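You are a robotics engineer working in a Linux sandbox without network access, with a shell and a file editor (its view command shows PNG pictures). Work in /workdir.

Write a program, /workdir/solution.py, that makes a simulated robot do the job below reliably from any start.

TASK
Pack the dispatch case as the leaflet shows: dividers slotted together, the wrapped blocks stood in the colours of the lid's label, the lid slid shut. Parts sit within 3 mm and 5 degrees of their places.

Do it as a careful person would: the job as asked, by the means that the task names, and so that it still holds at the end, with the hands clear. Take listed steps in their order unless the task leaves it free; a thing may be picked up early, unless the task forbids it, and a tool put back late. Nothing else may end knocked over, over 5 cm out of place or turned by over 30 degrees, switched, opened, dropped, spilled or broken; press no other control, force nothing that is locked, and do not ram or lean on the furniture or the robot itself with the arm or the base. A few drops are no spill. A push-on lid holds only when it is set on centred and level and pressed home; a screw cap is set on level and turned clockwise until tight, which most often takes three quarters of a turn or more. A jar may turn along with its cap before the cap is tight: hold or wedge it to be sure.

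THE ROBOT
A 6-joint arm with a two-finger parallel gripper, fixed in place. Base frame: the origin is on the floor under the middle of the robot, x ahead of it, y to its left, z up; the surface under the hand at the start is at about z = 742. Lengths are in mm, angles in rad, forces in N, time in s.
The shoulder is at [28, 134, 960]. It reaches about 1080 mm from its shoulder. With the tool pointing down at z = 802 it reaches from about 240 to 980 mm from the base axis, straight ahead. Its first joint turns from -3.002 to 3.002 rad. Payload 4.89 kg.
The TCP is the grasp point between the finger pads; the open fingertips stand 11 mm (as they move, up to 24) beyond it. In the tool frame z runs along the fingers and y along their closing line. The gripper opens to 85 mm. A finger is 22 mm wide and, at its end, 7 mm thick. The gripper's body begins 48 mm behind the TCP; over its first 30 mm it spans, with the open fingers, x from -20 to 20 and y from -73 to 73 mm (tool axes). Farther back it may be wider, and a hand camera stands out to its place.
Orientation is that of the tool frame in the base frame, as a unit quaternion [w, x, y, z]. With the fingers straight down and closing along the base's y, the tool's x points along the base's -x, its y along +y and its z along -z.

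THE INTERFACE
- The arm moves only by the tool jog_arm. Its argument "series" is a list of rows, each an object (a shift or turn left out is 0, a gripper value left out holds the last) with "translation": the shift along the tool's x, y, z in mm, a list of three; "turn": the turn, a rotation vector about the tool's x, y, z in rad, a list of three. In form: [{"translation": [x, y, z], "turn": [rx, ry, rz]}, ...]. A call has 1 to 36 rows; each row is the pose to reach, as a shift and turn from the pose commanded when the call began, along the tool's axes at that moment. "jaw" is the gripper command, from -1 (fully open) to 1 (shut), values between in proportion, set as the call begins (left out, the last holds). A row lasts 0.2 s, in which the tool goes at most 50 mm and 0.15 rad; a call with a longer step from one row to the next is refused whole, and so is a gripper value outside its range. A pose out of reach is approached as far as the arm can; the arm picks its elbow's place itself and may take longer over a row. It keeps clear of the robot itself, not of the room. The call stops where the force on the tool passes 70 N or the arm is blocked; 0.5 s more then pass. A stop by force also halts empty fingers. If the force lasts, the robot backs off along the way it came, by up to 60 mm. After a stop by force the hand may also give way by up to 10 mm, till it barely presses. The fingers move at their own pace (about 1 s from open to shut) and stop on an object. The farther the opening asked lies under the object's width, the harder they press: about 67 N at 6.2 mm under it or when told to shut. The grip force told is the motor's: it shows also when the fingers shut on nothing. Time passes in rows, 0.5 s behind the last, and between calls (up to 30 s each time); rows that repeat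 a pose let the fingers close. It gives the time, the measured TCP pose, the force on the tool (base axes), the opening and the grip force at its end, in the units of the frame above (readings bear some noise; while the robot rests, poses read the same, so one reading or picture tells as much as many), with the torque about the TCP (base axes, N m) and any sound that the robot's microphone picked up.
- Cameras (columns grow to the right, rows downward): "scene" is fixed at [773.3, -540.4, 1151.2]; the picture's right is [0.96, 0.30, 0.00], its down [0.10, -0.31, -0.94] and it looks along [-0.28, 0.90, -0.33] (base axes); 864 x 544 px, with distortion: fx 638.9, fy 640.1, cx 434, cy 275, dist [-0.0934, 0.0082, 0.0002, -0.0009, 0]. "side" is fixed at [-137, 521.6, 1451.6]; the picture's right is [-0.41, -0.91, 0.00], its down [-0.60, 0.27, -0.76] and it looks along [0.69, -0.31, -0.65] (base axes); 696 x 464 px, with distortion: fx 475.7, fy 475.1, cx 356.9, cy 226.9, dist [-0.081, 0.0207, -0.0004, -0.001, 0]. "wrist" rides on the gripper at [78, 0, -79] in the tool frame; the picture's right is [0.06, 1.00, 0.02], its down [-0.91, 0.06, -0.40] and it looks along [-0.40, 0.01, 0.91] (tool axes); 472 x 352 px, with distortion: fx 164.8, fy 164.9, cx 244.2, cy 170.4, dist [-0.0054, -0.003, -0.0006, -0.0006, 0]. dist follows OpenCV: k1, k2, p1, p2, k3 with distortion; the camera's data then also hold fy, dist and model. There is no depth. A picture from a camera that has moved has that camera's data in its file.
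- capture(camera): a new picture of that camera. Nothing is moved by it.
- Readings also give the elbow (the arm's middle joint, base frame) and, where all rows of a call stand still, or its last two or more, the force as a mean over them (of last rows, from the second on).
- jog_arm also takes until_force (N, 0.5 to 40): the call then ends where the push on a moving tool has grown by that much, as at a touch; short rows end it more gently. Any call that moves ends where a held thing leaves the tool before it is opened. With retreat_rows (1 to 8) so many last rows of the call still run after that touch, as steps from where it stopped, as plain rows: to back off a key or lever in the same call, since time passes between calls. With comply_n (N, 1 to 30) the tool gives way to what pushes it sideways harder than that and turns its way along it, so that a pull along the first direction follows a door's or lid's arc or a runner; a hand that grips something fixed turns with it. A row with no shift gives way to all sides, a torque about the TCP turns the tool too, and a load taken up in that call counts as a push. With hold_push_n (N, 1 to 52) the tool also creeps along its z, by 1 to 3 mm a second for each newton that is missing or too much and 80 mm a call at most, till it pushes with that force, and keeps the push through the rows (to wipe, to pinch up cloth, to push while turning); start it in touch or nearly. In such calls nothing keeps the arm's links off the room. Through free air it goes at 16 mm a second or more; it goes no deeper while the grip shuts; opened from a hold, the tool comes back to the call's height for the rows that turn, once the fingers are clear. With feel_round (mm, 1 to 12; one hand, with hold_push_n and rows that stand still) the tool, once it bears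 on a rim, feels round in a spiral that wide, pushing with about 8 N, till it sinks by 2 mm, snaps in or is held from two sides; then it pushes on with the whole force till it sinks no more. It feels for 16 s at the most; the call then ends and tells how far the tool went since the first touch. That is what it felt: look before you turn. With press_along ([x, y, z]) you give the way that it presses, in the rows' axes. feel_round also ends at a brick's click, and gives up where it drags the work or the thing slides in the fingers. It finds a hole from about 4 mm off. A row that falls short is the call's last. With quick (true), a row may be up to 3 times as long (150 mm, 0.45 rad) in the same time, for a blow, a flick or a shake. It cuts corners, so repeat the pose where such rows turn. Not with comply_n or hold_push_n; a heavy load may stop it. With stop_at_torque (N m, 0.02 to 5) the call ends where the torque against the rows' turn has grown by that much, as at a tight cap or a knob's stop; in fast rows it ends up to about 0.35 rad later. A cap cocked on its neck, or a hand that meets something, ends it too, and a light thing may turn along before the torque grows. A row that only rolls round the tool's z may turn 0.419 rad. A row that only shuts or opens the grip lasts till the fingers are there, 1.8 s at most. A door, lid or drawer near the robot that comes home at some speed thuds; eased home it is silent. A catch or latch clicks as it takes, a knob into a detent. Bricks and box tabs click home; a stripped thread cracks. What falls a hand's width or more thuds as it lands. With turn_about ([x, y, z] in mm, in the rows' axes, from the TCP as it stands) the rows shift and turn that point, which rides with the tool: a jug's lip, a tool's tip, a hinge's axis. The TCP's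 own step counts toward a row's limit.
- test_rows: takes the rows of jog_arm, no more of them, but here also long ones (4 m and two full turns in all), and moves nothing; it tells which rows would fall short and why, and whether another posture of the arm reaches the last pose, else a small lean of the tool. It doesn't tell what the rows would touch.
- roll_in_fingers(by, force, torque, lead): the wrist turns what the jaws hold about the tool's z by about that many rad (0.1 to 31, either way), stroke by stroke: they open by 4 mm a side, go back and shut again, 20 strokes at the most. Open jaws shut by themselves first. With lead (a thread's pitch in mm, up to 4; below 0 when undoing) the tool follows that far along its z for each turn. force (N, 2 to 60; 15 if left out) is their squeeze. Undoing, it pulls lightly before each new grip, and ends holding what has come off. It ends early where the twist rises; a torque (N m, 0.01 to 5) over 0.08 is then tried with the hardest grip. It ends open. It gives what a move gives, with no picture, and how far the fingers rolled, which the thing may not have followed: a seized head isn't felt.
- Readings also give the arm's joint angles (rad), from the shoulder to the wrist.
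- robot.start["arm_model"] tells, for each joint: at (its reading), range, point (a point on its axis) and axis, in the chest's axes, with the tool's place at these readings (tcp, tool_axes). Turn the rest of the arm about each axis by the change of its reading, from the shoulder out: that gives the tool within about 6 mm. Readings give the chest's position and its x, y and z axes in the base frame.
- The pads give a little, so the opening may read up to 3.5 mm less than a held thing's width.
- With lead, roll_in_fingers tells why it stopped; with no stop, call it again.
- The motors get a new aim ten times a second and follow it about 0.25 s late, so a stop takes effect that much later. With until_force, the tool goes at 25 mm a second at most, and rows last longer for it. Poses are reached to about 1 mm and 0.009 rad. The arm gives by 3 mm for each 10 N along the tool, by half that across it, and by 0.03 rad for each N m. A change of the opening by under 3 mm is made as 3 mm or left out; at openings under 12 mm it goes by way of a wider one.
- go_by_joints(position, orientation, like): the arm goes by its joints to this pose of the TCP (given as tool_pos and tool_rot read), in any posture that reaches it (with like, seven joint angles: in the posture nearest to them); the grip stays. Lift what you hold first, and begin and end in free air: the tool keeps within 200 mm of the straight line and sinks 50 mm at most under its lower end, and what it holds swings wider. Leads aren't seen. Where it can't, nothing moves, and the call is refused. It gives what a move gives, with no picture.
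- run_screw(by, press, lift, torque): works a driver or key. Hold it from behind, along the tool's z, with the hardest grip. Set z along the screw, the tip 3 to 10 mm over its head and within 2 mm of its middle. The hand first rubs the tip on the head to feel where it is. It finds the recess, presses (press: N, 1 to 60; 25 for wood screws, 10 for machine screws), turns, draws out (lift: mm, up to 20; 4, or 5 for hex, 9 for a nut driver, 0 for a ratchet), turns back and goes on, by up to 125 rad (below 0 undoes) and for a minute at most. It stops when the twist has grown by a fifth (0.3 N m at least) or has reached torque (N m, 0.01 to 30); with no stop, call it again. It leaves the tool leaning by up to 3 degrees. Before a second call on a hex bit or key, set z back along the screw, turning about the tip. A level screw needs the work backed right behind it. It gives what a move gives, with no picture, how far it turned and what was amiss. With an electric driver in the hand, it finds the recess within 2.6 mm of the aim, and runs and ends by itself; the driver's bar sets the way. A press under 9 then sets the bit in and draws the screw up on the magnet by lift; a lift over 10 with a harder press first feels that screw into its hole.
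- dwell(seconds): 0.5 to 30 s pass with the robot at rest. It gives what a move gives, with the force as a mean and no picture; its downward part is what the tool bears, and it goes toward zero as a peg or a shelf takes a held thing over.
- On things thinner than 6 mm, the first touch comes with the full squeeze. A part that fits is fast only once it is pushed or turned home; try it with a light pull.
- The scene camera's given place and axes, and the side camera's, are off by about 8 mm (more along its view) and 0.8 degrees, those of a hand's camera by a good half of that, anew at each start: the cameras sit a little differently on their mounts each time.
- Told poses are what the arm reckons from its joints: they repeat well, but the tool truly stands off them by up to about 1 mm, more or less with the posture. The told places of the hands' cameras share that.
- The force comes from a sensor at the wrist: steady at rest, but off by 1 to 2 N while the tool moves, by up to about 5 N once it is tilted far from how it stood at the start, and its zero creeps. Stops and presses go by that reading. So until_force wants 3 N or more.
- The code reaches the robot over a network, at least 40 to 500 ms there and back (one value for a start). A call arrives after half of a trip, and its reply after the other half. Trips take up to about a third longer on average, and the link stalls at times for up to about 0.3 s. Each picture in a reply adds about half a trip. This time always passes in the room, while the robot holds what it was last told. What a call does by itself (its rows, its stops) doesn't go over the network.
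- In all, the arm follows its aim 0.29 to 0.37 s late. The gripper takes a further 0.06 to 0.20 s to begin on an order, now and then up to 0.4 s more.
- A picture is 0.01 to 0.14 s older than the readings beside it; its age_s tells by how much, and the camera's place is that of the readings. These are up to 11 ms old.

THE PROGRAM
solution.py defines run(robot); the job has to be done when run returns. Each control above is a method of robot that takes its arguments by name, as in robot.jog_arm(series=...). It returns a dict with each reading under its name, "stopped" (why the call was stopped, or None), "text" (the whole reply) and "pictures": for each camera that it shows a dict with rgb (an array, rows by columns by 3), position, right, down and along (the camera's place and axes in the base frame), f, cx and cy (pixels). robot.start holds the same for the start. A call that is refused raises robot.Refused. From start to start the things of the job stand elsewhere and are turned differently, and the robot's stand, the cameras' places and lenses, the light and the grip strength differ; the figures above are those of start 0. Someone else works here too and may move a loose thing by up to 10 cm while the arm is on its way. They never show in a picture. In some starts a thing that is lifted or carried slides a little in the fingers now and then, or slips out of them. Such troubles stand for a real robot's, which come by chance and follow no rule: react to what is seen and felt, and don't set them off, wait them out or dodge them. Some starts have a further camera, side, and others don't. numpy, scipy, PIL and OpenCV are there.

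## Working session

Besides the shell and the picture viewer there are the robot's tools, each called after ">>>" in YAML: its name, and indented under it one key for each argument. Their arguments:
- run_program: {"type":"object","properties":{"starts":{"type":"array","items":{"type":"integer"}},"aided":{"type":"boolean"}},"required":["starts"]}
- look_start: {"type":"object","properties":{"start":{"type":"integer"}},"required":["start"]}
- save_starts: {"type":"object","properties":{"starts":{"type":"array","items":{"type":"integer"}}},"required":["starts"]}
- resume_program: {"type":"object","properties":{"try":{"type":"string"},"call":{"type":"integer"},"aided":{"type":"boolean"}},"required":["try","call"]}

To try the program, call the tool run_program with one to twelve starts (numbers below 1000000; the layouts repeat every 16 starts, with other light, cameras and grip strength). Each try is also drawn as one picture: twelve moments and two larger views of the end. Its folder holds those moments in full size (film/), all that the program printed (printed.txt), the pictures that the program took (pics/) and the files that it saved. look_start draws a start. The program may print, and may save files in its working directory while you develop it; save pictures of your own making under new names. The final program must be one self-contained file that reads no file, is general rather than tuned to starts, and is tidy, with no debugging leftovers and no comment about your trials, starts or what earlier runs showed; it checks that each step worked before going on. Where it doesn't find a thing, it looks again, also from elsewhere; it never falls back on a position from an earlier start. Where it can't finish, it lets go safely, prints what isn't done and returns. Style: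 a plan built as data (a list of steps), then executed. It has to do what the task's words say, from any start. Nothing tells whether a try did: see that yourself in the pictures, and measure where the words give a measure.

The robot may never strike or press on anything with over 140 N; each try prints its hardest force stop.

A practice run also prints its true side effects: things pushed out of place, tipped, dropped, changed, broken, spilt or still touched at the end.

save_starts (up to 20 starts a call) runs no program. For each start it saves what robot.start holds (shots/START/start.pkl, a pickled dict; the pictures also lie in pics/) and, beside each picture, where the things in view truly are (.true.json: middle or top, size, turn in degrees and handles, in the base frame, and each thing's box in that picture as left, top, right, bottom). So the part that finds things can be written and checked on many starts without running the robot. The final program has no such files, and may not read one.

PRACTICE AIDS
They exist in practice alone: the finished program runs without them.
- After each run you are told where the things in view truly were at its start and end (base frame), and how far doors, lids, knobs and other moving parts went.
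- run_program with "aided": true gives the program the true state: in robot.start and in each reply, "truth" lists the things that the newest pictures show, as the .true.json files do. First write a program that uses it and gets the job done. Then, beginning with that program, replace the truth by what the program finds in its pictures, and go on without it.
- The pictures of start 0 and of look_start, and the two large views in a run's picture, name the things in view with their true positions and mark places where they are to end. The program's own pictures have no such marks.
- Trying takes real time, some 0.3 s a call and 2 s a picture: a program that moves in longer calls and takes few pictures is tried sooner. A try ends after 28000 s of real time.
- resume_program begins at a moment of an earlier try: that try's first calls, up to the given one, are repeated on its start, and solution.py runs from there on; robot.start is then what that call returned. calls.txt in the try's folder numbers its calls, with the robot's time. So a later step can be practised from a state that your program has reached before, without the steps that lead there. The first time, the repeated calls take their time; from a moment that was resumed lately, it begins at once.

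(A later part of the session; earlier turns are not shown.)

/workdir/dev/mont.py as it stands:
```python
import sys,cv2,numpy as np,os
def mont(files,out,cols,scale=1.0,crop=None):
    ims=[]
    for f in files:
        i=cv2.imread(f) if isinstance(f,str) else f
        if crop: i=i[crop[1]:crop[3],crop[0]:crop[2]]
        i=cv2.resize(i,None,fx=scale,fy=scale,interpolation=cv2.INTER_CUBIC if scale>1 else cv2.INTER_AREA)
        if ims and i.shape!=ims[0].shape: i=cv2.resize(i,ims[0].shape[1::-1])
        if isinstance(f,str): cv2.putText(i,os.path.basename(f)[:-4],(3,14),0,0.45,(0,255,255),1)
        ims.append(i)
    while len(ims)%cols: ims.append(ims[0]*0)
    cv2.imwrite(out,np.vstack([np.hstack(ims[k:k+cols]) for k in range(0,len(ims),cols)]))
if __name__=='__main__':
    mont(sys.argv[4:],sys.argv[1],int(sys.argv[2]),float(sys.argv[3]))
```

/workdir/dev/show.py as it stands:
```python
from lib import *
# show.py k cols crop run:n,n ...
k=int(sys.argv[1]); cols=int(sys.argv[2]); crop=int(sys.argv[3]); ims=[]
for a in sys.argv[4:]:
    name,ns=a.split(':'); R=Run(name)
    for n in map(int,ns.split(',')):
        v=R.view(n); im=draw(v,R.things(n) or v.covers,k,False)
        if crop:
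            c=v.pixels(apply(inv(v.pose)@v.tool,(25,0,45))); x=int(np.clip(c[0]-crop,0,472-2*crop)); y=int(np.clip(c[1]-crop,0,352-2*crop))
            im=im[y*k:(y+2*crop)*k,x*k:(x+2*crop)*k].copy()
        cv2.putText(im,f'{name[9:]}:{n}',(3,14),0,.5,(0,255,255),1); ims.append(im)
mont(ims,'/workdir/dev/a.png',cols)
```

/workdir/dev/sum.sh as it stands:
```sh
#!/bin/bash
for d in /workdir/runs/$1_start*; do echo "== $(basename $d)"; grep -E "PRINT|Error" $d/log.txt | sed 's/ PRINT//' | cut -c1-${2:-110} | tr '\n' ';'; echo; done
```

```bash
cd /workdir; dev/sum.sh 011
```

```text
== 011_start0
[54] wiggle 0 1 0 3.0;[56] wiggle 0 1 0 3.3;[66] long proud -0.5;[80] wiggle 0 1 0 5.6;[81] wiggle 0 2 1 4.0;[91] long proud -0.3;[114] short proud -0.2;[137] short proud -0.3;[149] wiggle 0 1 0 5.3;[150] wiggle 0 2 1 4.0;[151] wiggle 0 2 -1 3.0;[152] wiggle 1 2 0 3.4;[153] wiggle -1 2 0 4.3;[154] wiggle 2 2 0 3.0;[165] short proud -0.4;[171] stand block 1 of row 1: the fingers didn't close on the part;[196] stand block 1 of row 1: the fingers didn't close on the part;[221] stand block 1 of row 1: the fingers didn't close on the part;[221] Not done: stand block 1 of row 1; stand block 2 of row 1; stand block 3 of row 1; stand block 4 of row 1;
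== 011_start1
[55] wiggle 0 1 0 6.3;[56] wiggle 0 2 1 6.8;[66] long proud -0.4;[88] long proud -0.0;[104] wiggle 0 1 0 17.3;[105] wiggle 0 2 1 16.1;[106] wiggle 0 2 -1 16.2;[107] wiggle 1 2 0 16.2;[108] wiggle -1 2 0 15.8;[111] slot in short divider 1: the part doesn't go in;[141] wiggle 0 1 0 17.8;[142] wiggle 0 2 1 17.3;[143] wiggle 0 2 -1 17.3;[144] wiggle 1 2 0 16.8;[145] wiggle -1 2 0 16.6;[146] wiggle 2 2 0 15.4;[147] wiggle -2 2 0 14.7;[149] slot in short divider 1: the part doesn't go in;[174] wiggle 0 1 0 15.0;[175] wiggle 0 2 1 15.4;[176] wiggle 0 2 -1 15.7;[177] wiggle 1 2 0 15.3;[178] wiggle -1 2 0 14.8;[179] wiggle 2 2 0 13.3;[180] wiggle -2 2 0 14.6;[182] slot in short divider 1: the part doesn't go in;[182] Not done: slot in short divider 1; slot in short divider 2; slot in short divider 3; stand block 1 of ro;
== 011_start4
[64] long proud -0.5;[77] wiggle 0 1 0 3.3;[88] long proud -0.5;[111] short proud -0.4;[135] short proud -0.6;[158] short proud -0.5;[164] stand block 1 of row 1: the fingers didn't close on the part;[189] stand block 1 of row 1: the fingers didn't close on the part;[210] stand block 1 of row 1: the part is not where it was;[210] Not done: stand block 1 of row 1; stand block 2 of row 1; stand block 3 of row 1; stand block 4 of row 1;
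== 011_start7
[55] wiggle 0 1 0 4.7;[56] wiggle 0 2 1 4.1;[66] long proud -0.3;[79] wiggle 0 1 0 6.3;[80] wiggle 0 2 1 5.1;[81] wiggle 0 2 -1 4.6;[82] wiggle 1 2 0 4.5;[83] wiggle -1 2 0 4.1;[84] wiggle 2 2 0 2.8;[86] wiggle 0 1 0 6.2;[87] wiggle 0 2 1 5.5;[97] long proud -0.3;[109] wiggle 0 1 0 3.9;[110] wiggle 0 2 1 3.6;[111] wiggle 0 2 -1 3.4;[112] wiggle 1 2 0 3.5;[123] short proud -0.4;[136] wiggle 0 1 0 3.7;[137] wiggle 0 2 1 3.6;[138] wiggle 0 2 -1 3.6;[139] wiggle 1 2 0 3.5;[140] wiggle -1 2 0 3.8;[141] wiggle 2 2 0 3.0;[142] wiggle -2 2 0 3.9;[144] slot in short divider 2: the part doesn't go in;[168] wiggle 0 1 0 3.6;[169] wiggle 0 2 1 4.1;[170] wiggle 0 2 -1 3.6;[171] wiggle 1 2 0 3.9;[172] wiggle -1 2 0 4.1;[173] wiggle 2 2 0 3.5;[174] wiggle -2 2 0 4.2;[176] slot in short divider 2: the part doesn't go in;[200] wiggle 0 1 0 3.2;[201] wiggle 0 2 1 3.5;[202] wiggle 0 2 -1 2.9;[203] wiggle 1 2 0 3.6;[204] wiggle -1 2 0 3.8;[205] wiggle 2 2 0 3.4;[206] wiggle -2 2 0 3.9;[208] slot in short divider 2: the part doesn't go in;[208] Not done: slot in short divider 2; slot in short divider 3; stand block 1 of row 1; stand block 2 of row;
```

```bash
cd /workdir && cat > dev/lg.sh <<'E'
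#!/bin/bash
# lg.sh run from to [pattern]
awk -v a=$2 -v b=$3 '{n=substr($1,2)+0; if(n>=a&&n<=b)print}' /workdir/runs/$1/log.txt | grep -E "${4:-.}" | sed -E "s/ t [0-9.]+//; s/: the force on the tool changed.*/ touch/; s/until_force/uf/; s/  +/ /g; s/, /,/g" | cut -c1-${5:-170}
E
chmod +x dev/lg.sh; dev/lg.sh 011_start1 89 109 | grep -v TRUTH; dev/lg.sh 011_start7 125 142 'take|error|work|held'; dev/lg.sh 011_start0 165 171; dev/lg.sh 011_start4 210 210 fit
```

```text
[89] travel 696 10 {'jaw': 0.49} [-15.7,586.8,849.2] F [-0.2,-0.4,0.3] T [0.07,-0.03,0.02] op 22.1 0.1 
[90] fit take short brown [-14.32 587.25 751.14] 3.4 d [ 1.06 0.18 -0.54] [ 0. 0. -4.] sc 0.83
[90] fit take short brown [-21.58 586.82 751.06] 3.4 d [-1.2 0.22 -0.62] [ 0. 0. -4.] sc 0.78
[90] fit take short brown [-14.17 587.26 750.98] 3.4 d [-3.78 0.18 -0.69] [ 0. 0. -4.] sc 0.83
[91] take 938 4 [-14.5,587.6,818.1] F [-0.1,-0.5,0.1] T [0.06,-0.02,0.02] op 22.1 0.1 
[92] take 939 6 {'uf': 6} [-14.4,587.5,793.6] F [-0.2,-0.2,0.2] T [0.05,-0.05,0.03] op 22.1 0.0 
[93] take 941 1 {'jaw': 1.0} [-14.4,587.5,793.6] F [-0.14,-0.23,0.31] T [0.06,-0.03,0.02] op 5.8 50.5 
[94] take 947 3 [-14.5,587.1,813.3] F [0.1,-0.8,-1.0] T [0.13,0.01,0.01] op 5.8 50.6 
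[95] rise 681 5 [-14.4,587.0,923.3] F [-0.2,-0.1,-0.9] T [0.03,-0.04,-0.01] op 5.8 51.1 
[96] travel 696 16 [196.7,670.3,885.6] F [-0.2,-0.6,-0.1] T [0.08,-0.05,0.02] op 5.8 50.8 
[97] fit check_case case [163.03 666.4 748.95] -172.8 d [ 0.44 -0.03 0. ] [ 0. 0. -2.] sc 0.87
[97] fit check_held short brown [197.04 669.04 842.47] 96.7 d [-0.92 0.31 0.67] [ -0. -10. -2.] sc 0.31
[97] error [-1.91 0.23 11.48] [-8.6 5.12 -7.78]
[98] correct 158 5 {'uf': 6} [195.9,671.8,874.9] F [-0.27,-0.19,-0.1] T [0.03,-0.05,0.02] op 5.8 50.2 
[99] fit check_case case [163.06 666.35 748.95] -172.8 d [-0.03 0.06 0. ] [0. 0. 1.] sc 0.85
[99] fit check_held short brown [195.94 670.71 832.53] 97.2 d [0.16 0.08 0.53] [ 0. -9. -1.] sc 0.37
[99] error [-0.56 -0.48 1.57] [-1.32 17.75 -0.79]
[100] correct 158 3 {'uf': 6} [196.0,671.9,873.9] F [-0.38,-0.49,0.38] T [0.07,-0.06,0.01] op 5.8 50.8 
[101] fit check_case case [163.14 666.43 748.95] -172.8 d [-0.09 -0.07 0. ] [ 0. 0. -1.] sc 0.85
[101] fit check_held short brown [195.82 670.34 831.63] 97.2 d [ 0.07 -0.04 0.06] [ 0. -3. 0.] sc 0.39
[101] error [-0.43 -0.39 0.64] [7.05 5.44 0.85]
[102] correct 158 3 {'uf': 6} [196.2,672.1,872.8] F [-0.05,-0.39,0.23] T [0.05,0.02,0.01] op 5.8 50.8 
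[103] work_in 1046 6 [196.1,671.8,866.5] F [-0.22,-0.33,0.03] T [0.01,-0.06,0.0] op 5.8 50.9 
[104] work_in 1046 8 [196.2,673.4,862.2] F [-1.65,-0.34,17.31] T [-0.81,-0.11,-0.05] op 5.8 50.6 
[104] PRINT wiggle 0 1 0 17.3
[105] work_in 1052 12 [196.3,673.3,862.2] F [-3.29,0.93,16.13] T [-0.73,-0.03,-0.13] op 5.8 50.9 
[105] PRINT wiggle 0 2 1 16.1
[106] work_in 1052 12 [196.4,673.3,862.0] F [-1.45,0.43,16.27] T [-0.78,-0.04,-0.05] op 5.8 50.7 
[106] PRINT wiggle 0 2 -1 16.2
[107] work_in 1052 12 [196.3,673.3,861.9] F [-0.91,0.39,16.21] T [-0.74,-0.1,-0.01] op 5.8 50.8 
[107] PRINT wiggle 1 2 0 16.2
[108] work_in 1052 12 [196.5,673.1,861.9] F [-1.12,0.86,15.78] T [-0.74,-0.06,-0.02] op 5.8 50.8 
[108] PRINT wiggle -1 2 0 15.8
[109] work_in 1052 12 [196.5,672.6,854.0] F [0.32,1.56,-0.15] T [0.1,-0.05,-0.03] op 5.8 50.4 
[125] fit take short brown [349.03 518.13 735.25] 138.9 d [ 1.04 -0.34 0.07] [0. 0. 2.] sc 0.84
[125] fit take short brown [351.67 515.83 734.49] 138.9 d [ 2.55 -0.35 -0.69] [0. 0. 2.] sc 0.84
[125] fit take short brown [346.45 520.37 735. ] 138.9 d [-0.53 -0.33 -0.19] [0. 0. 2.] sc 0.84
[126] take 938 4 [351.7,515.7,802.6] F [0.0,-0.2,0.3] T [0.01,0.0,0.01] op 21.9 0.1 
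[127] take 939 6 {'uf': 6} [351.9,515.9,778.7] F [-0.1,-0.4,0.2] T [0.08,-0.01,0.04] op 21.9 0.1 
[128] take 941 1 {'jaw': 1.0} [351.9,515.8,778.8] F [-0.03,-0.26,0.19] T [0.06,-0.01,0.03] op 5.6 88.3 
[129] take 947 3 [351.7,515.7,799.1] F [-0.3,-0.2,-0.5] T [0.02,-0.02,0.01] op 5.6 88.6 
[132] fit check_held short brown [602.81 409.9 827.54] -156.3 d [ 2.31 -0.18 -0.12] [ 0. 3. -1.] sc 0.47
[132] error [-1.6 -0.56 11.85] [ 0.95 0.34 -4.57]
[134] fit check_held short brown [603.99 409.89 815.45] -156.2 d [ 0.47 -0.01 0.11] [-0. -2. 1.] sc 0.5
[134] error [-0.61 -0.19 -0.24] [ 0.79 -1.78 -3.6 ]
[136] work_in 1046 6 [608.1,412.0,854.4] F [-0.76,-0.45,3.77] T [0.08,-0.18,0.02] op 5.6 88.5 
[137] work_in 1052 12 [608.5,411.6,854.3] F [-1.16,0.33,3.67] T [0.15,-0.21,0.07] op 5.6 88.5 
[138] work_in 1052 12 [609.0,411.1,854.1] F [0.1,-0.61,3.6] T [0.1,-0.21,0.0] op 5.6 88.7 
[139] work_in 1052 12 [608.6,411.3,854.2] F [-0.14,-0.61,3.53] T [0.12,-0.23,0.02] op 5.6 88.5 
[140] work_in 1052 12 [608.6,411.6,854.3] F [-1.0,-1.09,3.85] T [0.06,-0.18,-0.01] op 5.6 88.2 
[141] work_in 1052 12 [609.0,411.6,854.2] F [0.8,-0.34,3.07] T [0.07,-0.17,-0.02] op 5.6 88.1 
[142] work_in 1052 12 [608.7,411.6,854.3] F [-1.19,-0.82,3.92] T [0.14,-0.19,0.01] op 5.6 88.4 
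[165] rise 681 5 [599.5,403.5,917.0] F [-0.6,-0.4,0.2] T [0.06,-0.08,-0.02] op 0.0 54.0 
[165] PRINT short proud -0.4
[165] ===== stand block 1 of row 1
[166] travel 696 13 {'jaw': 0.15} [673.5,84.7,863.8] F [0.2,0.1,-0.4] T [0.0,0.03,-0.02] op 36.0 0.0 
[167] fit take block copper [674.19 84.93 741.58] 14.4 d [0.32 0.42 0. ] [ 0. 0. -20.] sc 0.66
[168] take 938 4 [673.7,84.9,832.9] F [0.0,-0.5,0.4] T [0.06,0.0,0.0] op 36.0 0.1 
[169] take 939 6 {'uf': 6} [673.7,84.9,809.3] F [-0.3,-0.8,-0.3] T [0.12,-0.05,-0.02] op 36.0 0.1 
[170] take 941 1 {'jaw': 0.55} [673.7,84.8,809.5] F [-0.3,-0.65,0.11] T [0.09,-0.03,-0.02] op 20.8 7.5 
[171] let_go 950 1 {'jaw': 0.27} [673.7,84.8,809.5] F [-0.24,-0.65,-0.01] T [0.1,-0.03,-0.02] op 31.2 0.0 
[171] PRINT stand block 1 of row 1: the fingers didn't close on the part
[210] fit take block copper [502.94 486.11 744.39] 75.8 d [0.22 0.14 0. ] [ 0. 0. -21.] sc 0.64
```

```bash
cd /workdir/dev && python3 show.py 4 3 75 011_start1:90,101 011_start7:125,134,77 011_start4:210
```

```text
(no output)
```

View /workdir/dev/a.png

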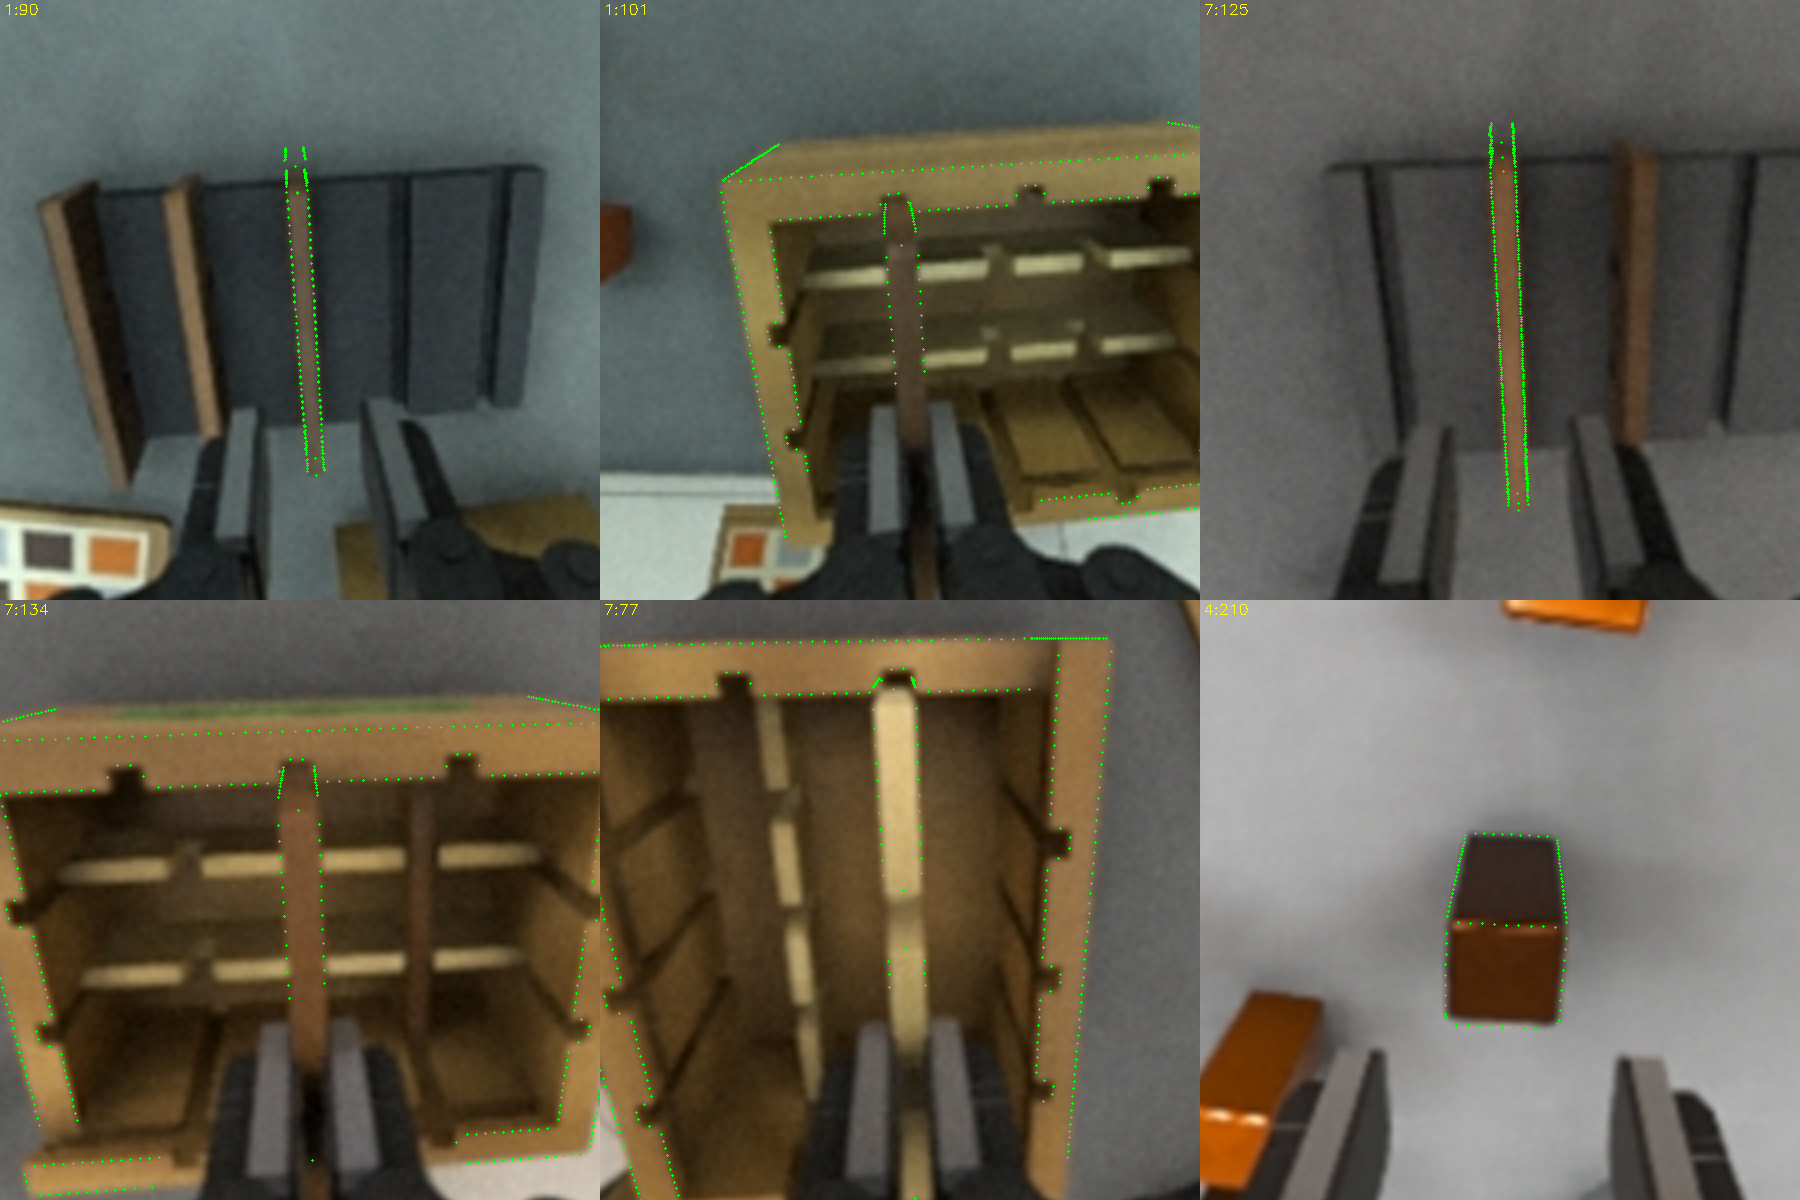

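```bash
cd /workdir/dev && cat > t9.py <<'E'
from lib import *
ims=[]
for n in ('030','032','055','057'):
    f=f'/workdir/runs/004_start9/pics/{n}_scene'; im=cv2.imread(f+'.png'); ims.append(im)
mont(ims,'a.png',2,0.9)
E
python3 t9.py; cd ..; for r in 0 1 4 7; do dev/lg.sh 011_start$r 40 90 'error|work_in|check_held' 130 | grep -B2 -A0 -E "work_in 1046 6"; done
```

```text
[52] fit check_held long cream [582.62 434.93 823.66] 142.8 d [-0.28 0.01 -0.25] [ 0. 4. -1.] sc 0.86
[52] error [-0.15 -0.6 -0.63] [-0.03 1.93 -1.44]
[54] work_in 1046 6 [581.1,434.0,863.3] F [0.06,-0.35,2.94] T [0.1,0.13,-0.01] op 5.6 65.0 
--
[77] fit check_held long cream [560.86 406.97 824.37] 143.0 d [-0.34 -0.07 -0.32] [-0. 3. 1.] sc 0.83
[77] error [-0.26 0.68 0.09] [ 2.87 -1.7 3.2 ]
[79] work_in 1046 6 [561.1,408.2,861.9] F [0.46,-0.09,0.19] T [0.0,0.04,-0.02] op 5.6 65.0 
[52] fit check_held long cream [165.85 649.94 831.64] 7.0 d [0.09 0.05 0.06] [ 0. -1. 1.] sc 0.84
[52] error [0.43 0.38 0.65] [-4.83 2.24 -2.89]
[54] work_in 1046 6 [164.3,650.4,866.1] F [0.0,-0.23,0.06] T [0.06,-0.03,0.03] op 5.8 51.1 
--
[77] fit check_held long cream [160.67 682.97 830.98] 7.2 d [-0.14 0.05 -0.12] [-0. 4. 1.] sc 0.81
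[77] error [-0.28 0.13 0. ] [ 2.18 -4.73 -0.29]
[78] work_in 1046 6 [160.2,682.6,867.4] F [-0.62,-0.02,0.04] T [-0.01,-0.11,0.04] op 5.8 51.2 
[52] fit check_held long cream [236.54 618.24 829.67] 175.8 d [-0.16 -0.02 -0.2 ] [-0. 3. 0.] sc 0.76
[52] error [-0.63 -0.09 0.08] [ 2.29 -4.02 -8.98]
[54] work_in 1046 6 [237.3,618.2,867.6] F [0.26,0.13,0.29] T [0.0,0.04,0.0] op 5.6 21.9 
--
[75] fit check_held long cream [240.17 653.15 828.95] 176.3 d [-0.32 -0. -0.36] [-0. 4. 0.] sc 0.76
[75] error [ 0.44 -0.24 -0.63] [ 1.13 2.62 -0.23]
[77] work_in 1046 6 [240.0,653.8,870.7] F [0.09,0.13,3.4] T [-0.09,-0.13,-0.02] op 5.6 21.8 
[52] fit check_held long cream [619.91 414.56 815.66] -65.9 d [-0.25 -0.02 -0.34] [-0. 4. 0.] sc 0.83
[52] error [ 0.43 0.44 -0.03] [-2.08 7.32 2.37]
[54] work_in 1046 6 [620.7,413.9,853.8] F [-0.09,-0.33,0.5] T [0.02,0.0,0.01] op 5.6 88.5 
--
[77] fit check_held long cream [589.64 399.52 815.06] -65.9 d [-0.03 -0.04 0.06] [0. 2. 1.] sc 0.78
[77] error [-0.68 0.17 -0.6 ] [-1.24 5.51 0.55]
[79] work_in 1046 6 [589.5,401.3,857.5] F [-0.16,-1.62,6.35] T [0.33,0.23,0.08] op 5.6 88.8 
```

View /workdir/dev/a.png

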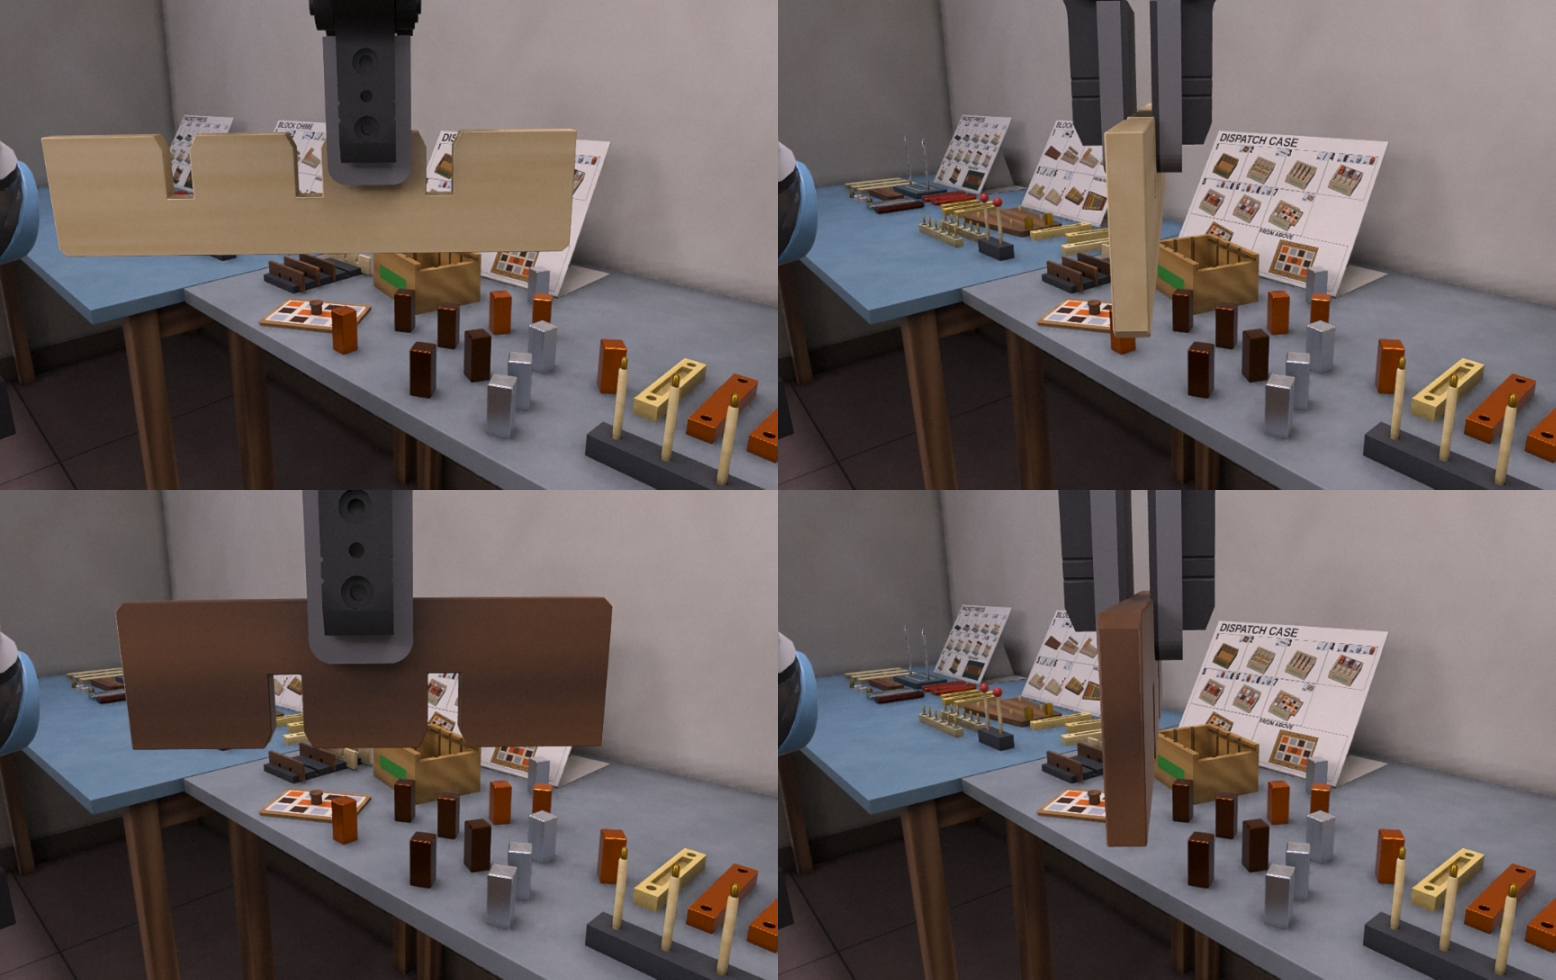

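```bash
cd /workdir; ls; wc -l src/*.py dev/*.py; cat build.sh; cat src/p1_arm.py src/p2_shapes.py
```

```text
build.sh
dev
pics
runs
shots
solution.py
src
start0
  168 src/p1_arm.py
  153 src/p2_shapes.py
  310 src/p3_vision.py
  222 src/p4_bench.py
  296 src/p5_skills.py
   34 src/p6_plan.py
   31 dev/base.py
   11 dev/cam.py
   34 dev/lib.py
   62 dev/meas.py
   14 dev/mont.py
   12 dev/show.py
   23 dev/t1.py
   30 dev/t2.py
   14 dev/t3.py
   45 dev/t4.py
   20 dev/t5.py
   22 dev/t6.py
   17 dev/t7.py
   18 dev/t8.py
    5 dev/t9.py
   62 dev/tail.py
 1603 total
#!/bin/bash
cd /workdir; if [ "$1" = final ]; then cat src/p*.py > solution.py; else cat src/p*.py dev/tail.py $1 > solution.py; fi; python3 -c "import solution" && wc -l solution.py
"""Pack the dispatch case: slot the dividers in, stand the blocks as the lid's label shows, slide the lid shut.

Lengths are in mm, angles in rad, forces in N. A pose is a 4 x 4 matrix in the base frame.
"""
from dataclasses import dataclass, replace
from functools import lru_cache
from itertools import combinations, product

import cv2
import numpy as np
from scipy.ndimage import map_coordinates
from scipy.spatial.transform import Rotation

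PI = np.pi
UP = np.array([0.0, 0.0, 1.0])


class Trouble(Exception):
    """A step did not go as it should; it may be tried again."""


# ---------------------------------------------------------------- poses

def wrap(angle, period=2 * PI):
    return (angle + period / 2) % period - period / 2


def unit(angle):
    return np.array([np.cos(angle), np.sin(angle)])


def shift(x=0.0, y=0.0, z=0.0):
    pose = np.eye(4)
    pose[:3, 3] = x, y, z
    return pose


def turn(x=0.0, y=0.0, z=0.0):
    pose = np.eye(4)
    pose[:3, :3] = cv2.Rodrigues(np.array([x, y, z], float))[0]
    return pose


def inv(pose):
    out = np.eye(4)
    out[:3, :3] = pose[:3, :3].T
    out[:3, 3] = -pose[:3, :3].T @ pose[:3, 3]
    return out


def apply(pose, points):
    return np.asarray(points) @ pose[:3, :3].T + pose[:3, 3]


def rotvec(pose):
    return Rotation.from_matrix(pose[:3, :3]).as_rotvec()


def yaw_of(pose):
    """The heading of a pose's x axis, taken from its y axis so that a lean about y doesn't matter."""
    return np.arctan2(-pose[0, 1], pose[1, 1])


def pointing_down(x, y, z, yaw, lean=0.0):
    """A tool pose with the hand camera towards `yaw`; `lean` swings the fingers away from the camera's side."""
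    return shift(x, y, z) @ turn(z=yaw) @ turn(x=PI) @ turn(y=-lean)


# ---------------------------------------------------------------- the arm

UPPER_ARM, FOREARM, WRIST_ASIDE, WRIST_LINK, HAND_LENGTH = 425.0, 392.0, 134.0, 100.0, 242.0
ROLL_LIMIT = 2.9
FULL_OPENING = 85.0
LEAST_SHIFT, LEAST_TURN = 1.0, np.radians(0.5)


def fingertip(opening):
    """How far the fingertips stand beyond the TCP: they swing on links of 57.5 mm."""
    return np.sqrt(57.5 ** 2 - (opening / 2 - 5.7) ** 2) - 33.0


class Arm:
    """Moves the tool to poses in the base frame and keeps the latest readings."""

    def __init__(self, robot):
        self.robot = robot
        start = robot.start
        self.shoulder = np.add(start["chest position"], start["arm_model"]["point"][0])
        self.read(start)
        self.aim = self.pose.copy()

    def read(self, reply):
        w, x, y, z = reply["tool_rot"]
        self.pose = shift(*reply["tool_pos"])
        self.pose[:3, :3] = Rotation.from_quat([x, y, z, w]).as_matrix()
        self.opening, self.squeeze = reply["opening"], reply["gripper_force"]
        self.force = np.array(reply.get("mean force", reply["ft_force"]), float)
        self.torque = np.array(reply["torque"], float)

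    def bearing(self, point):
        return np.arctan2(point[1] - self.shoulder[1], point[0] - self.shoulder[0])

    def posture(self, pose):
        """For a tool pose: the first joint's angle, the last joint's, and the reach that the arm has to spare."""
        x, z = pose[:3, 0], pose[:3, 2]
        wrist = pose[:3, 3] - HAND_LENGTH * z - self.shoulder
        pan = np.arctan2(wrist[1], wrist[0]) - np.arcsin(min(1.0, WRIST_ASIDE / np.hypot(*wrist[:2])))
        link = np.cross(z, [-np.sin(pan), np.cos(pan), 0.0])
        link /= np.linalg.norm(link)
        end = wrist - WRIST_LINK * link
        roll = np.arctan2(x @ np.cross(link, z), -x @ link)
        return pan, roll, UPPER_ARM + FOREARM - np.hypot(end[:2] @ unit(pan), end[2])

    def reaches(self, *poses):
        return all(abs(roll) < ROLL_LIMIT and spare > 5 for _, roll, spare in map(self.posture, poses))

    def path(self, start, goal, step=45.0):
        """Poses `step` mm apart on the straight way to the goal, turning the way round that the last joint allows."""
        (pan0, roll0, _), (pan1, roll1, _) = self.posture(start), self.posture(goal)
        about = wrap(pan1 - pan0) - (roll1 - roll0)
        spin = about + wrap(yaw_of(goal) - yaw_of(start) - about)
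        rest = rotvec(inv(start) @ turn(z=-spin) @ goal)
        way = goal[:3, 3] - start[:3, 3]
        count = int(max(np.linalg.norm(way) / step, (abs(spin) + np.linalg.norm(rest)) / 0.145) - 1e-6) + 1
        poses = []
        for part in np.arange(1, count + 1) / count:
            pose = turn(z=spin * part) @ start @ turn(*rest * part)
            pose[:3, 3] = start[:3, 3] + way * part
            poses.append(pose)
        return poses

    def follow(self, poses, **options):
        """Goes through the poses, one row each. False if the arm stopped or fell short."""
        for first in range(0, len(poses), 36):
            part = poses[first:first + 36]
            steps = [inv(self.aim) @ pose for pose in part]
            rows = [{"translation": s[:3, 3].tolist(), "turn": rotvec(s).tolist()} for s in steps]
            reply = self.robot.jog_arm(series=rows, **options)
            self.read(reply)
            if reply["stopped"] or "out of reach" in reply["text"]:
                self.aim = self.pose.copy()
                return False
            self.aim = part[-1]
        return True

    def move(self, goal, step=45.0, rest=0, **options):
        """Goes straight to the goal by `step` mm a row and stands there for `rest` rows."""
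        return self.follow(self.path(self.aim, goal, step) + [goal] * rest, **options)

    def move_by(self, way, **options):
        return self.move(shift(*way) @ self.aim, **options)

    def correct(self, error, **options):
        """Makes up for an error, given in the tool's frame, in whole steps of the arm. Returns the steps made."""
        shifts, turns = np.fix(error[:3, 3] / LEAST_SHIFT + 0.4 * np.sign(error[:3, 3])), rotvec(error) / LEAST_TURN
        turns = np.fix(turns + 0.4 * np.sign(turns))
        steps = np.abs([shifts, turns]).max()
        if steps and not self.move(self.aim @ shift(*shifts * LEAST_SHIFT) @ turn(*turns * LEAST_TURN), **options):
            raise Trouble("the hand met something")
        return steps

    def jaws(self, opening):
        self.follow([self.aim], jaw=jaw_command(opening))


def jaw_command(opening):
    return float(np.clip(1 - 2 * opening / FULL_OPENING, -1, 1))


# ---------------------------------------------------------------- the parts
# Nominal sizes; all parts share one scale, which is measured. A part's origin is under its middle.
# The case's x axis points to the end where the lid enters; its green stripe is on the -y side.

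PITCH, BOARD = 35.0, 6.0
CASE_X, CASE_Y, WALL = 77.5, 60.0, 10.5
FLOOR, SILL, LIP, RIM = 8.0, 68.8, 76.3, 81.3
GROOVE_HALF, GROOVE_DEPTH = 3.6, 4.8
DIVIDER_HALF = {"long": 70.7, "short": 53.2}
DIVIDER_TOP = 33.0
BLOCK_SIDE, BLOCK_TOP = 25.0, 58.0
LID_X, LID_Y = 71.8, 52.9
LABEL_PITCH, LABEL_CELL = np.array([33.0, 29.15]), np.array([11.87, 10.98])
KNOB_WIDTH, KNOB_TOP = 20.0, 28.0
COLUMNS, ROWS = (-1.5, -0.5, 0.5, 1.5), (1, 0, -1)
LEAFLET_HALF, LEAFLET_BACK, LEAFLET_TOP = 220.0, 150.0, 295.0


class Shape:
    """Points along a part's edges, each with its edge's direction, and the boxes that make up its bulk."""

    def __init__(self, edges, boxes, top):
        points, directions = [], []
        for a, b in np.array(edges, float):
            length = np.linalg.norm(b - a)
            count = max(1, int((length - 1.5) / 2.5))
            along = (np.arange(count) - (count - 1) / 2) * 2.5
            points.append((a + b) / 2 + np.outer(along, (b - a) / length))
            directions.append(np.tile((b - a) / length, (count, 1)))
        self.points, self.directions = np.vstack(points), np.vstack(directions)
        self.boxes = np.sort(np.array(boxes, float), axis=1)
        self.top = top


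def rectangle(x0, x1, y0, y1, z):
    corners = [(x0, y0, z), (x1, y0, z), (x1, y1, z), (x0, y1, z)]
    return [(corners[k - 1], corners[k]) for k in range(4)]


def uprights(x, y, z0, z1):
    return [((a, b, z0), (a, b, z1)) for a in (-x, x) for b in (-y, y)]


def box_shape(x, y, top):
    edges = rectangle(-x, x, -y, y, top) + rectangle(-x, x, -y, y, 0) + uprights(x, y, 0, top)
    return Shape(edges, [((-x, -y, 0), (x, y, top))], top)


def grooved_line(half, across, grooves):
    """The inner edge of a wall seen from above, as points (along the wall, across it)."""
    deep = across + np.sign(across) * GROOVE_DEPTH
    line = [(-half, across)]
    for a, b in ((g * PITCH - GROOVE_HALF, g * PITCH + GROOVE_HALF) for g in grooves):
        line += [(a, across), (a, deep), (b, deep), (b, across)]
    return line + [(half, across)]


def case_shape():
    x, y = CASE_X - WALL, CASE_Y - WALL
    lines = [[(b, a, z) for a, b in grooved_line(y, side * x, (-0.5, 0.5))] for side, z in ((-1, RIM), (1, SILL))]
    lines += [[(CASE_X, -y, SILL), (CASE_X, y, SILL)], [(-CASE_X, -CASE_Y, RIM), (-CASE_X, CASE_Y, RIM)]]
    boxes = [((-CASE_X, -CASE_Y, 0), (-x, CASE_Y, RIM)), ((x, -CASE_Y, 0), (CASE_X, CASE_Y, SILL)),
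             ((-CASE_X, -CASE_Y, 0), (CASE_X, CASE_Y, FLOOR))]
    for side in (-1, 1):
        line = grooved_line(x, side * y, (-1, 0, 1))[:-1]
        line += [(CASE_X, side * y), (CASE_X, side * CASE_Y), (-CASE_X, side * CASE_Y)]
        lines.append([(a, b, RIM) for a, b in line])
        boxes.append(((-CASE_X, side * y, 0), (CASE_X, side * CASE_Y, RIM)))
    edges = [pair for line in lines for pair in zip(line, line[1:])]
    return Shape(edges + uprights(CASE_X, CASE_Y, 0, RIM), boxes, RIM)


def long_divider_shape():
    x, y = DIVIDER_HALF["long"], BOARD / 2
    ends = [-x] + [g * PITCH + side * 5.2 for g in (-1, 0, 1) for side in (-1, 1)] + [x]
    edges = [e for a, b in zip(ends[::2], ends[1::2]) for e in rectangle(a, b, -y, y, DIVIDER_TOP)]
    return Shape(edges + uprights(x, y, 2, DIVIDER_TOP), [((-x, -y, 0), (x, y, DIVIDER_TOP))], DIVIDER_TOP)


def short_divider_shape():
    x, y = DIVIDER_HALF["short"], BOARD / 2
    edges = rectangle(1 - x, x - 1, -y, y, DIVIDER_TOP) + uprights(x, y, 0, DIVIDER_TOP - 2)
    return Shape(edges, [((-x, -y, 0), (x, y, DIVIDER_TOP))], DIVIDER_TOP)


def lid_shape():
    (px, py), (cx, cy), r = LABEL_PITCH, LABEL_CELL, KNOB_WIDTH / 2 + 2
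    edges = rectangle(-LID_X, LID_X, -LID_Y, LID_Y, BOARD) + rectangle(-2 * px, 2 * px, -1.5 * py, 1.5 * py, BOARD)
    for i, j in product(COLUMNS, ROWS):
        edges += rectangle(i * px - cx, i * px + cx, j * py - cy, j * py + cy, BOARD)
    return Shape(edges, [((-LID_X, -LID_Y, 0), (LID_X, LID_Y, BOARD)), ((-r, -r, 0), (r, r, KNOB_TOP))], BOARD)


def leaflet_shape():
    x, y, z = LEAFLET_HALF, LEAFLET_BACK, LEAFLET_TOP
    edges = [((-x, 0, 0), (x, 0, 0)), ((-x, 0, 0), (-x, y, z)), ((x, 0, 0), (x, y, z))]
    return Shape(edges, [((-x, y * k / 20, 0), (x, y + 20, z * (k + 1) / 20)) for k in range(22)], 0.0)


SHAPES = {
    "case": case_shape(), "lid": lid_shape(), "long": long_divider_shape(), "short": short_divider_shape(),
    "block": box_shape(BLOCK_SIDE / 2, BLOCK_SIDE / 2, BLOCK_TOP), "leaflet": leaflet_shape(),
}


@dataclass(eq=False)
class Thing:
    kind: str
    pose: np.ndarray
    scale: float = 1.0
    score: float = 0.0
    colour: str = ""

    @property
    def shape(self):
        return SHAPES[self.kind]

    @property
    def xy(self):
        return self.pose[:2, 3]

    def at(self, x=0.0, y=0.0, z=0.0):
        """The pose of a point of the thing, given in nominal sizes."""
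        return self.pose @ shift(x * self.scale, y * self.scale, z * self.scale)

    def points(self, nominal):
        return apply(self.pose, np.asarray(nominal, float) * self.scale)

    def may_be(self, other):
        single = self.kind in ("case", "lid", "leaflet")
        return self.kind == other.kind and (single or np.linalg.norm(self.pose[:3, 3] - other.pose[:3, 3]) < 24)

    def moved(self, motion):
        return replace(self, pose=motion @ self.pose)

    def nudged(self, motion):
        return replace(self, pose=self.pose @ motion)

    def distances(self, points):
        """How far the points are from the thing; below 0 inside it."""
        local, boxes = apply(inv(self.pose), points), self.shape.boxes[:, :, None] * self.scale
        out = np.maximum(boxes[:, 0] - local, local - boxes[:, 1])
        return (np.linalg.norm(np.maximum(out, 0), axis=2) + np.minimum(out.max(2), 0)).min(0)

    def hides(self, eye, points, margin=-0.3):
        """Which of the points the thing covers, seen from `eye`."""
        eye, points = (apply(inv(self.pose), p) / self.scale for p in (eye, points))
        boxes = self.shape.boxes + np.array([[-margin], [margin]])
        hits = (boxes[:, :, None] - eye) / (points - eye + 1e-9)
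        enter, leave = hits.min(1).max(2), hits.max(1).min(2)
        return ((enter < leave) & (enter < 1) & (leave > 0)).any(0)
```

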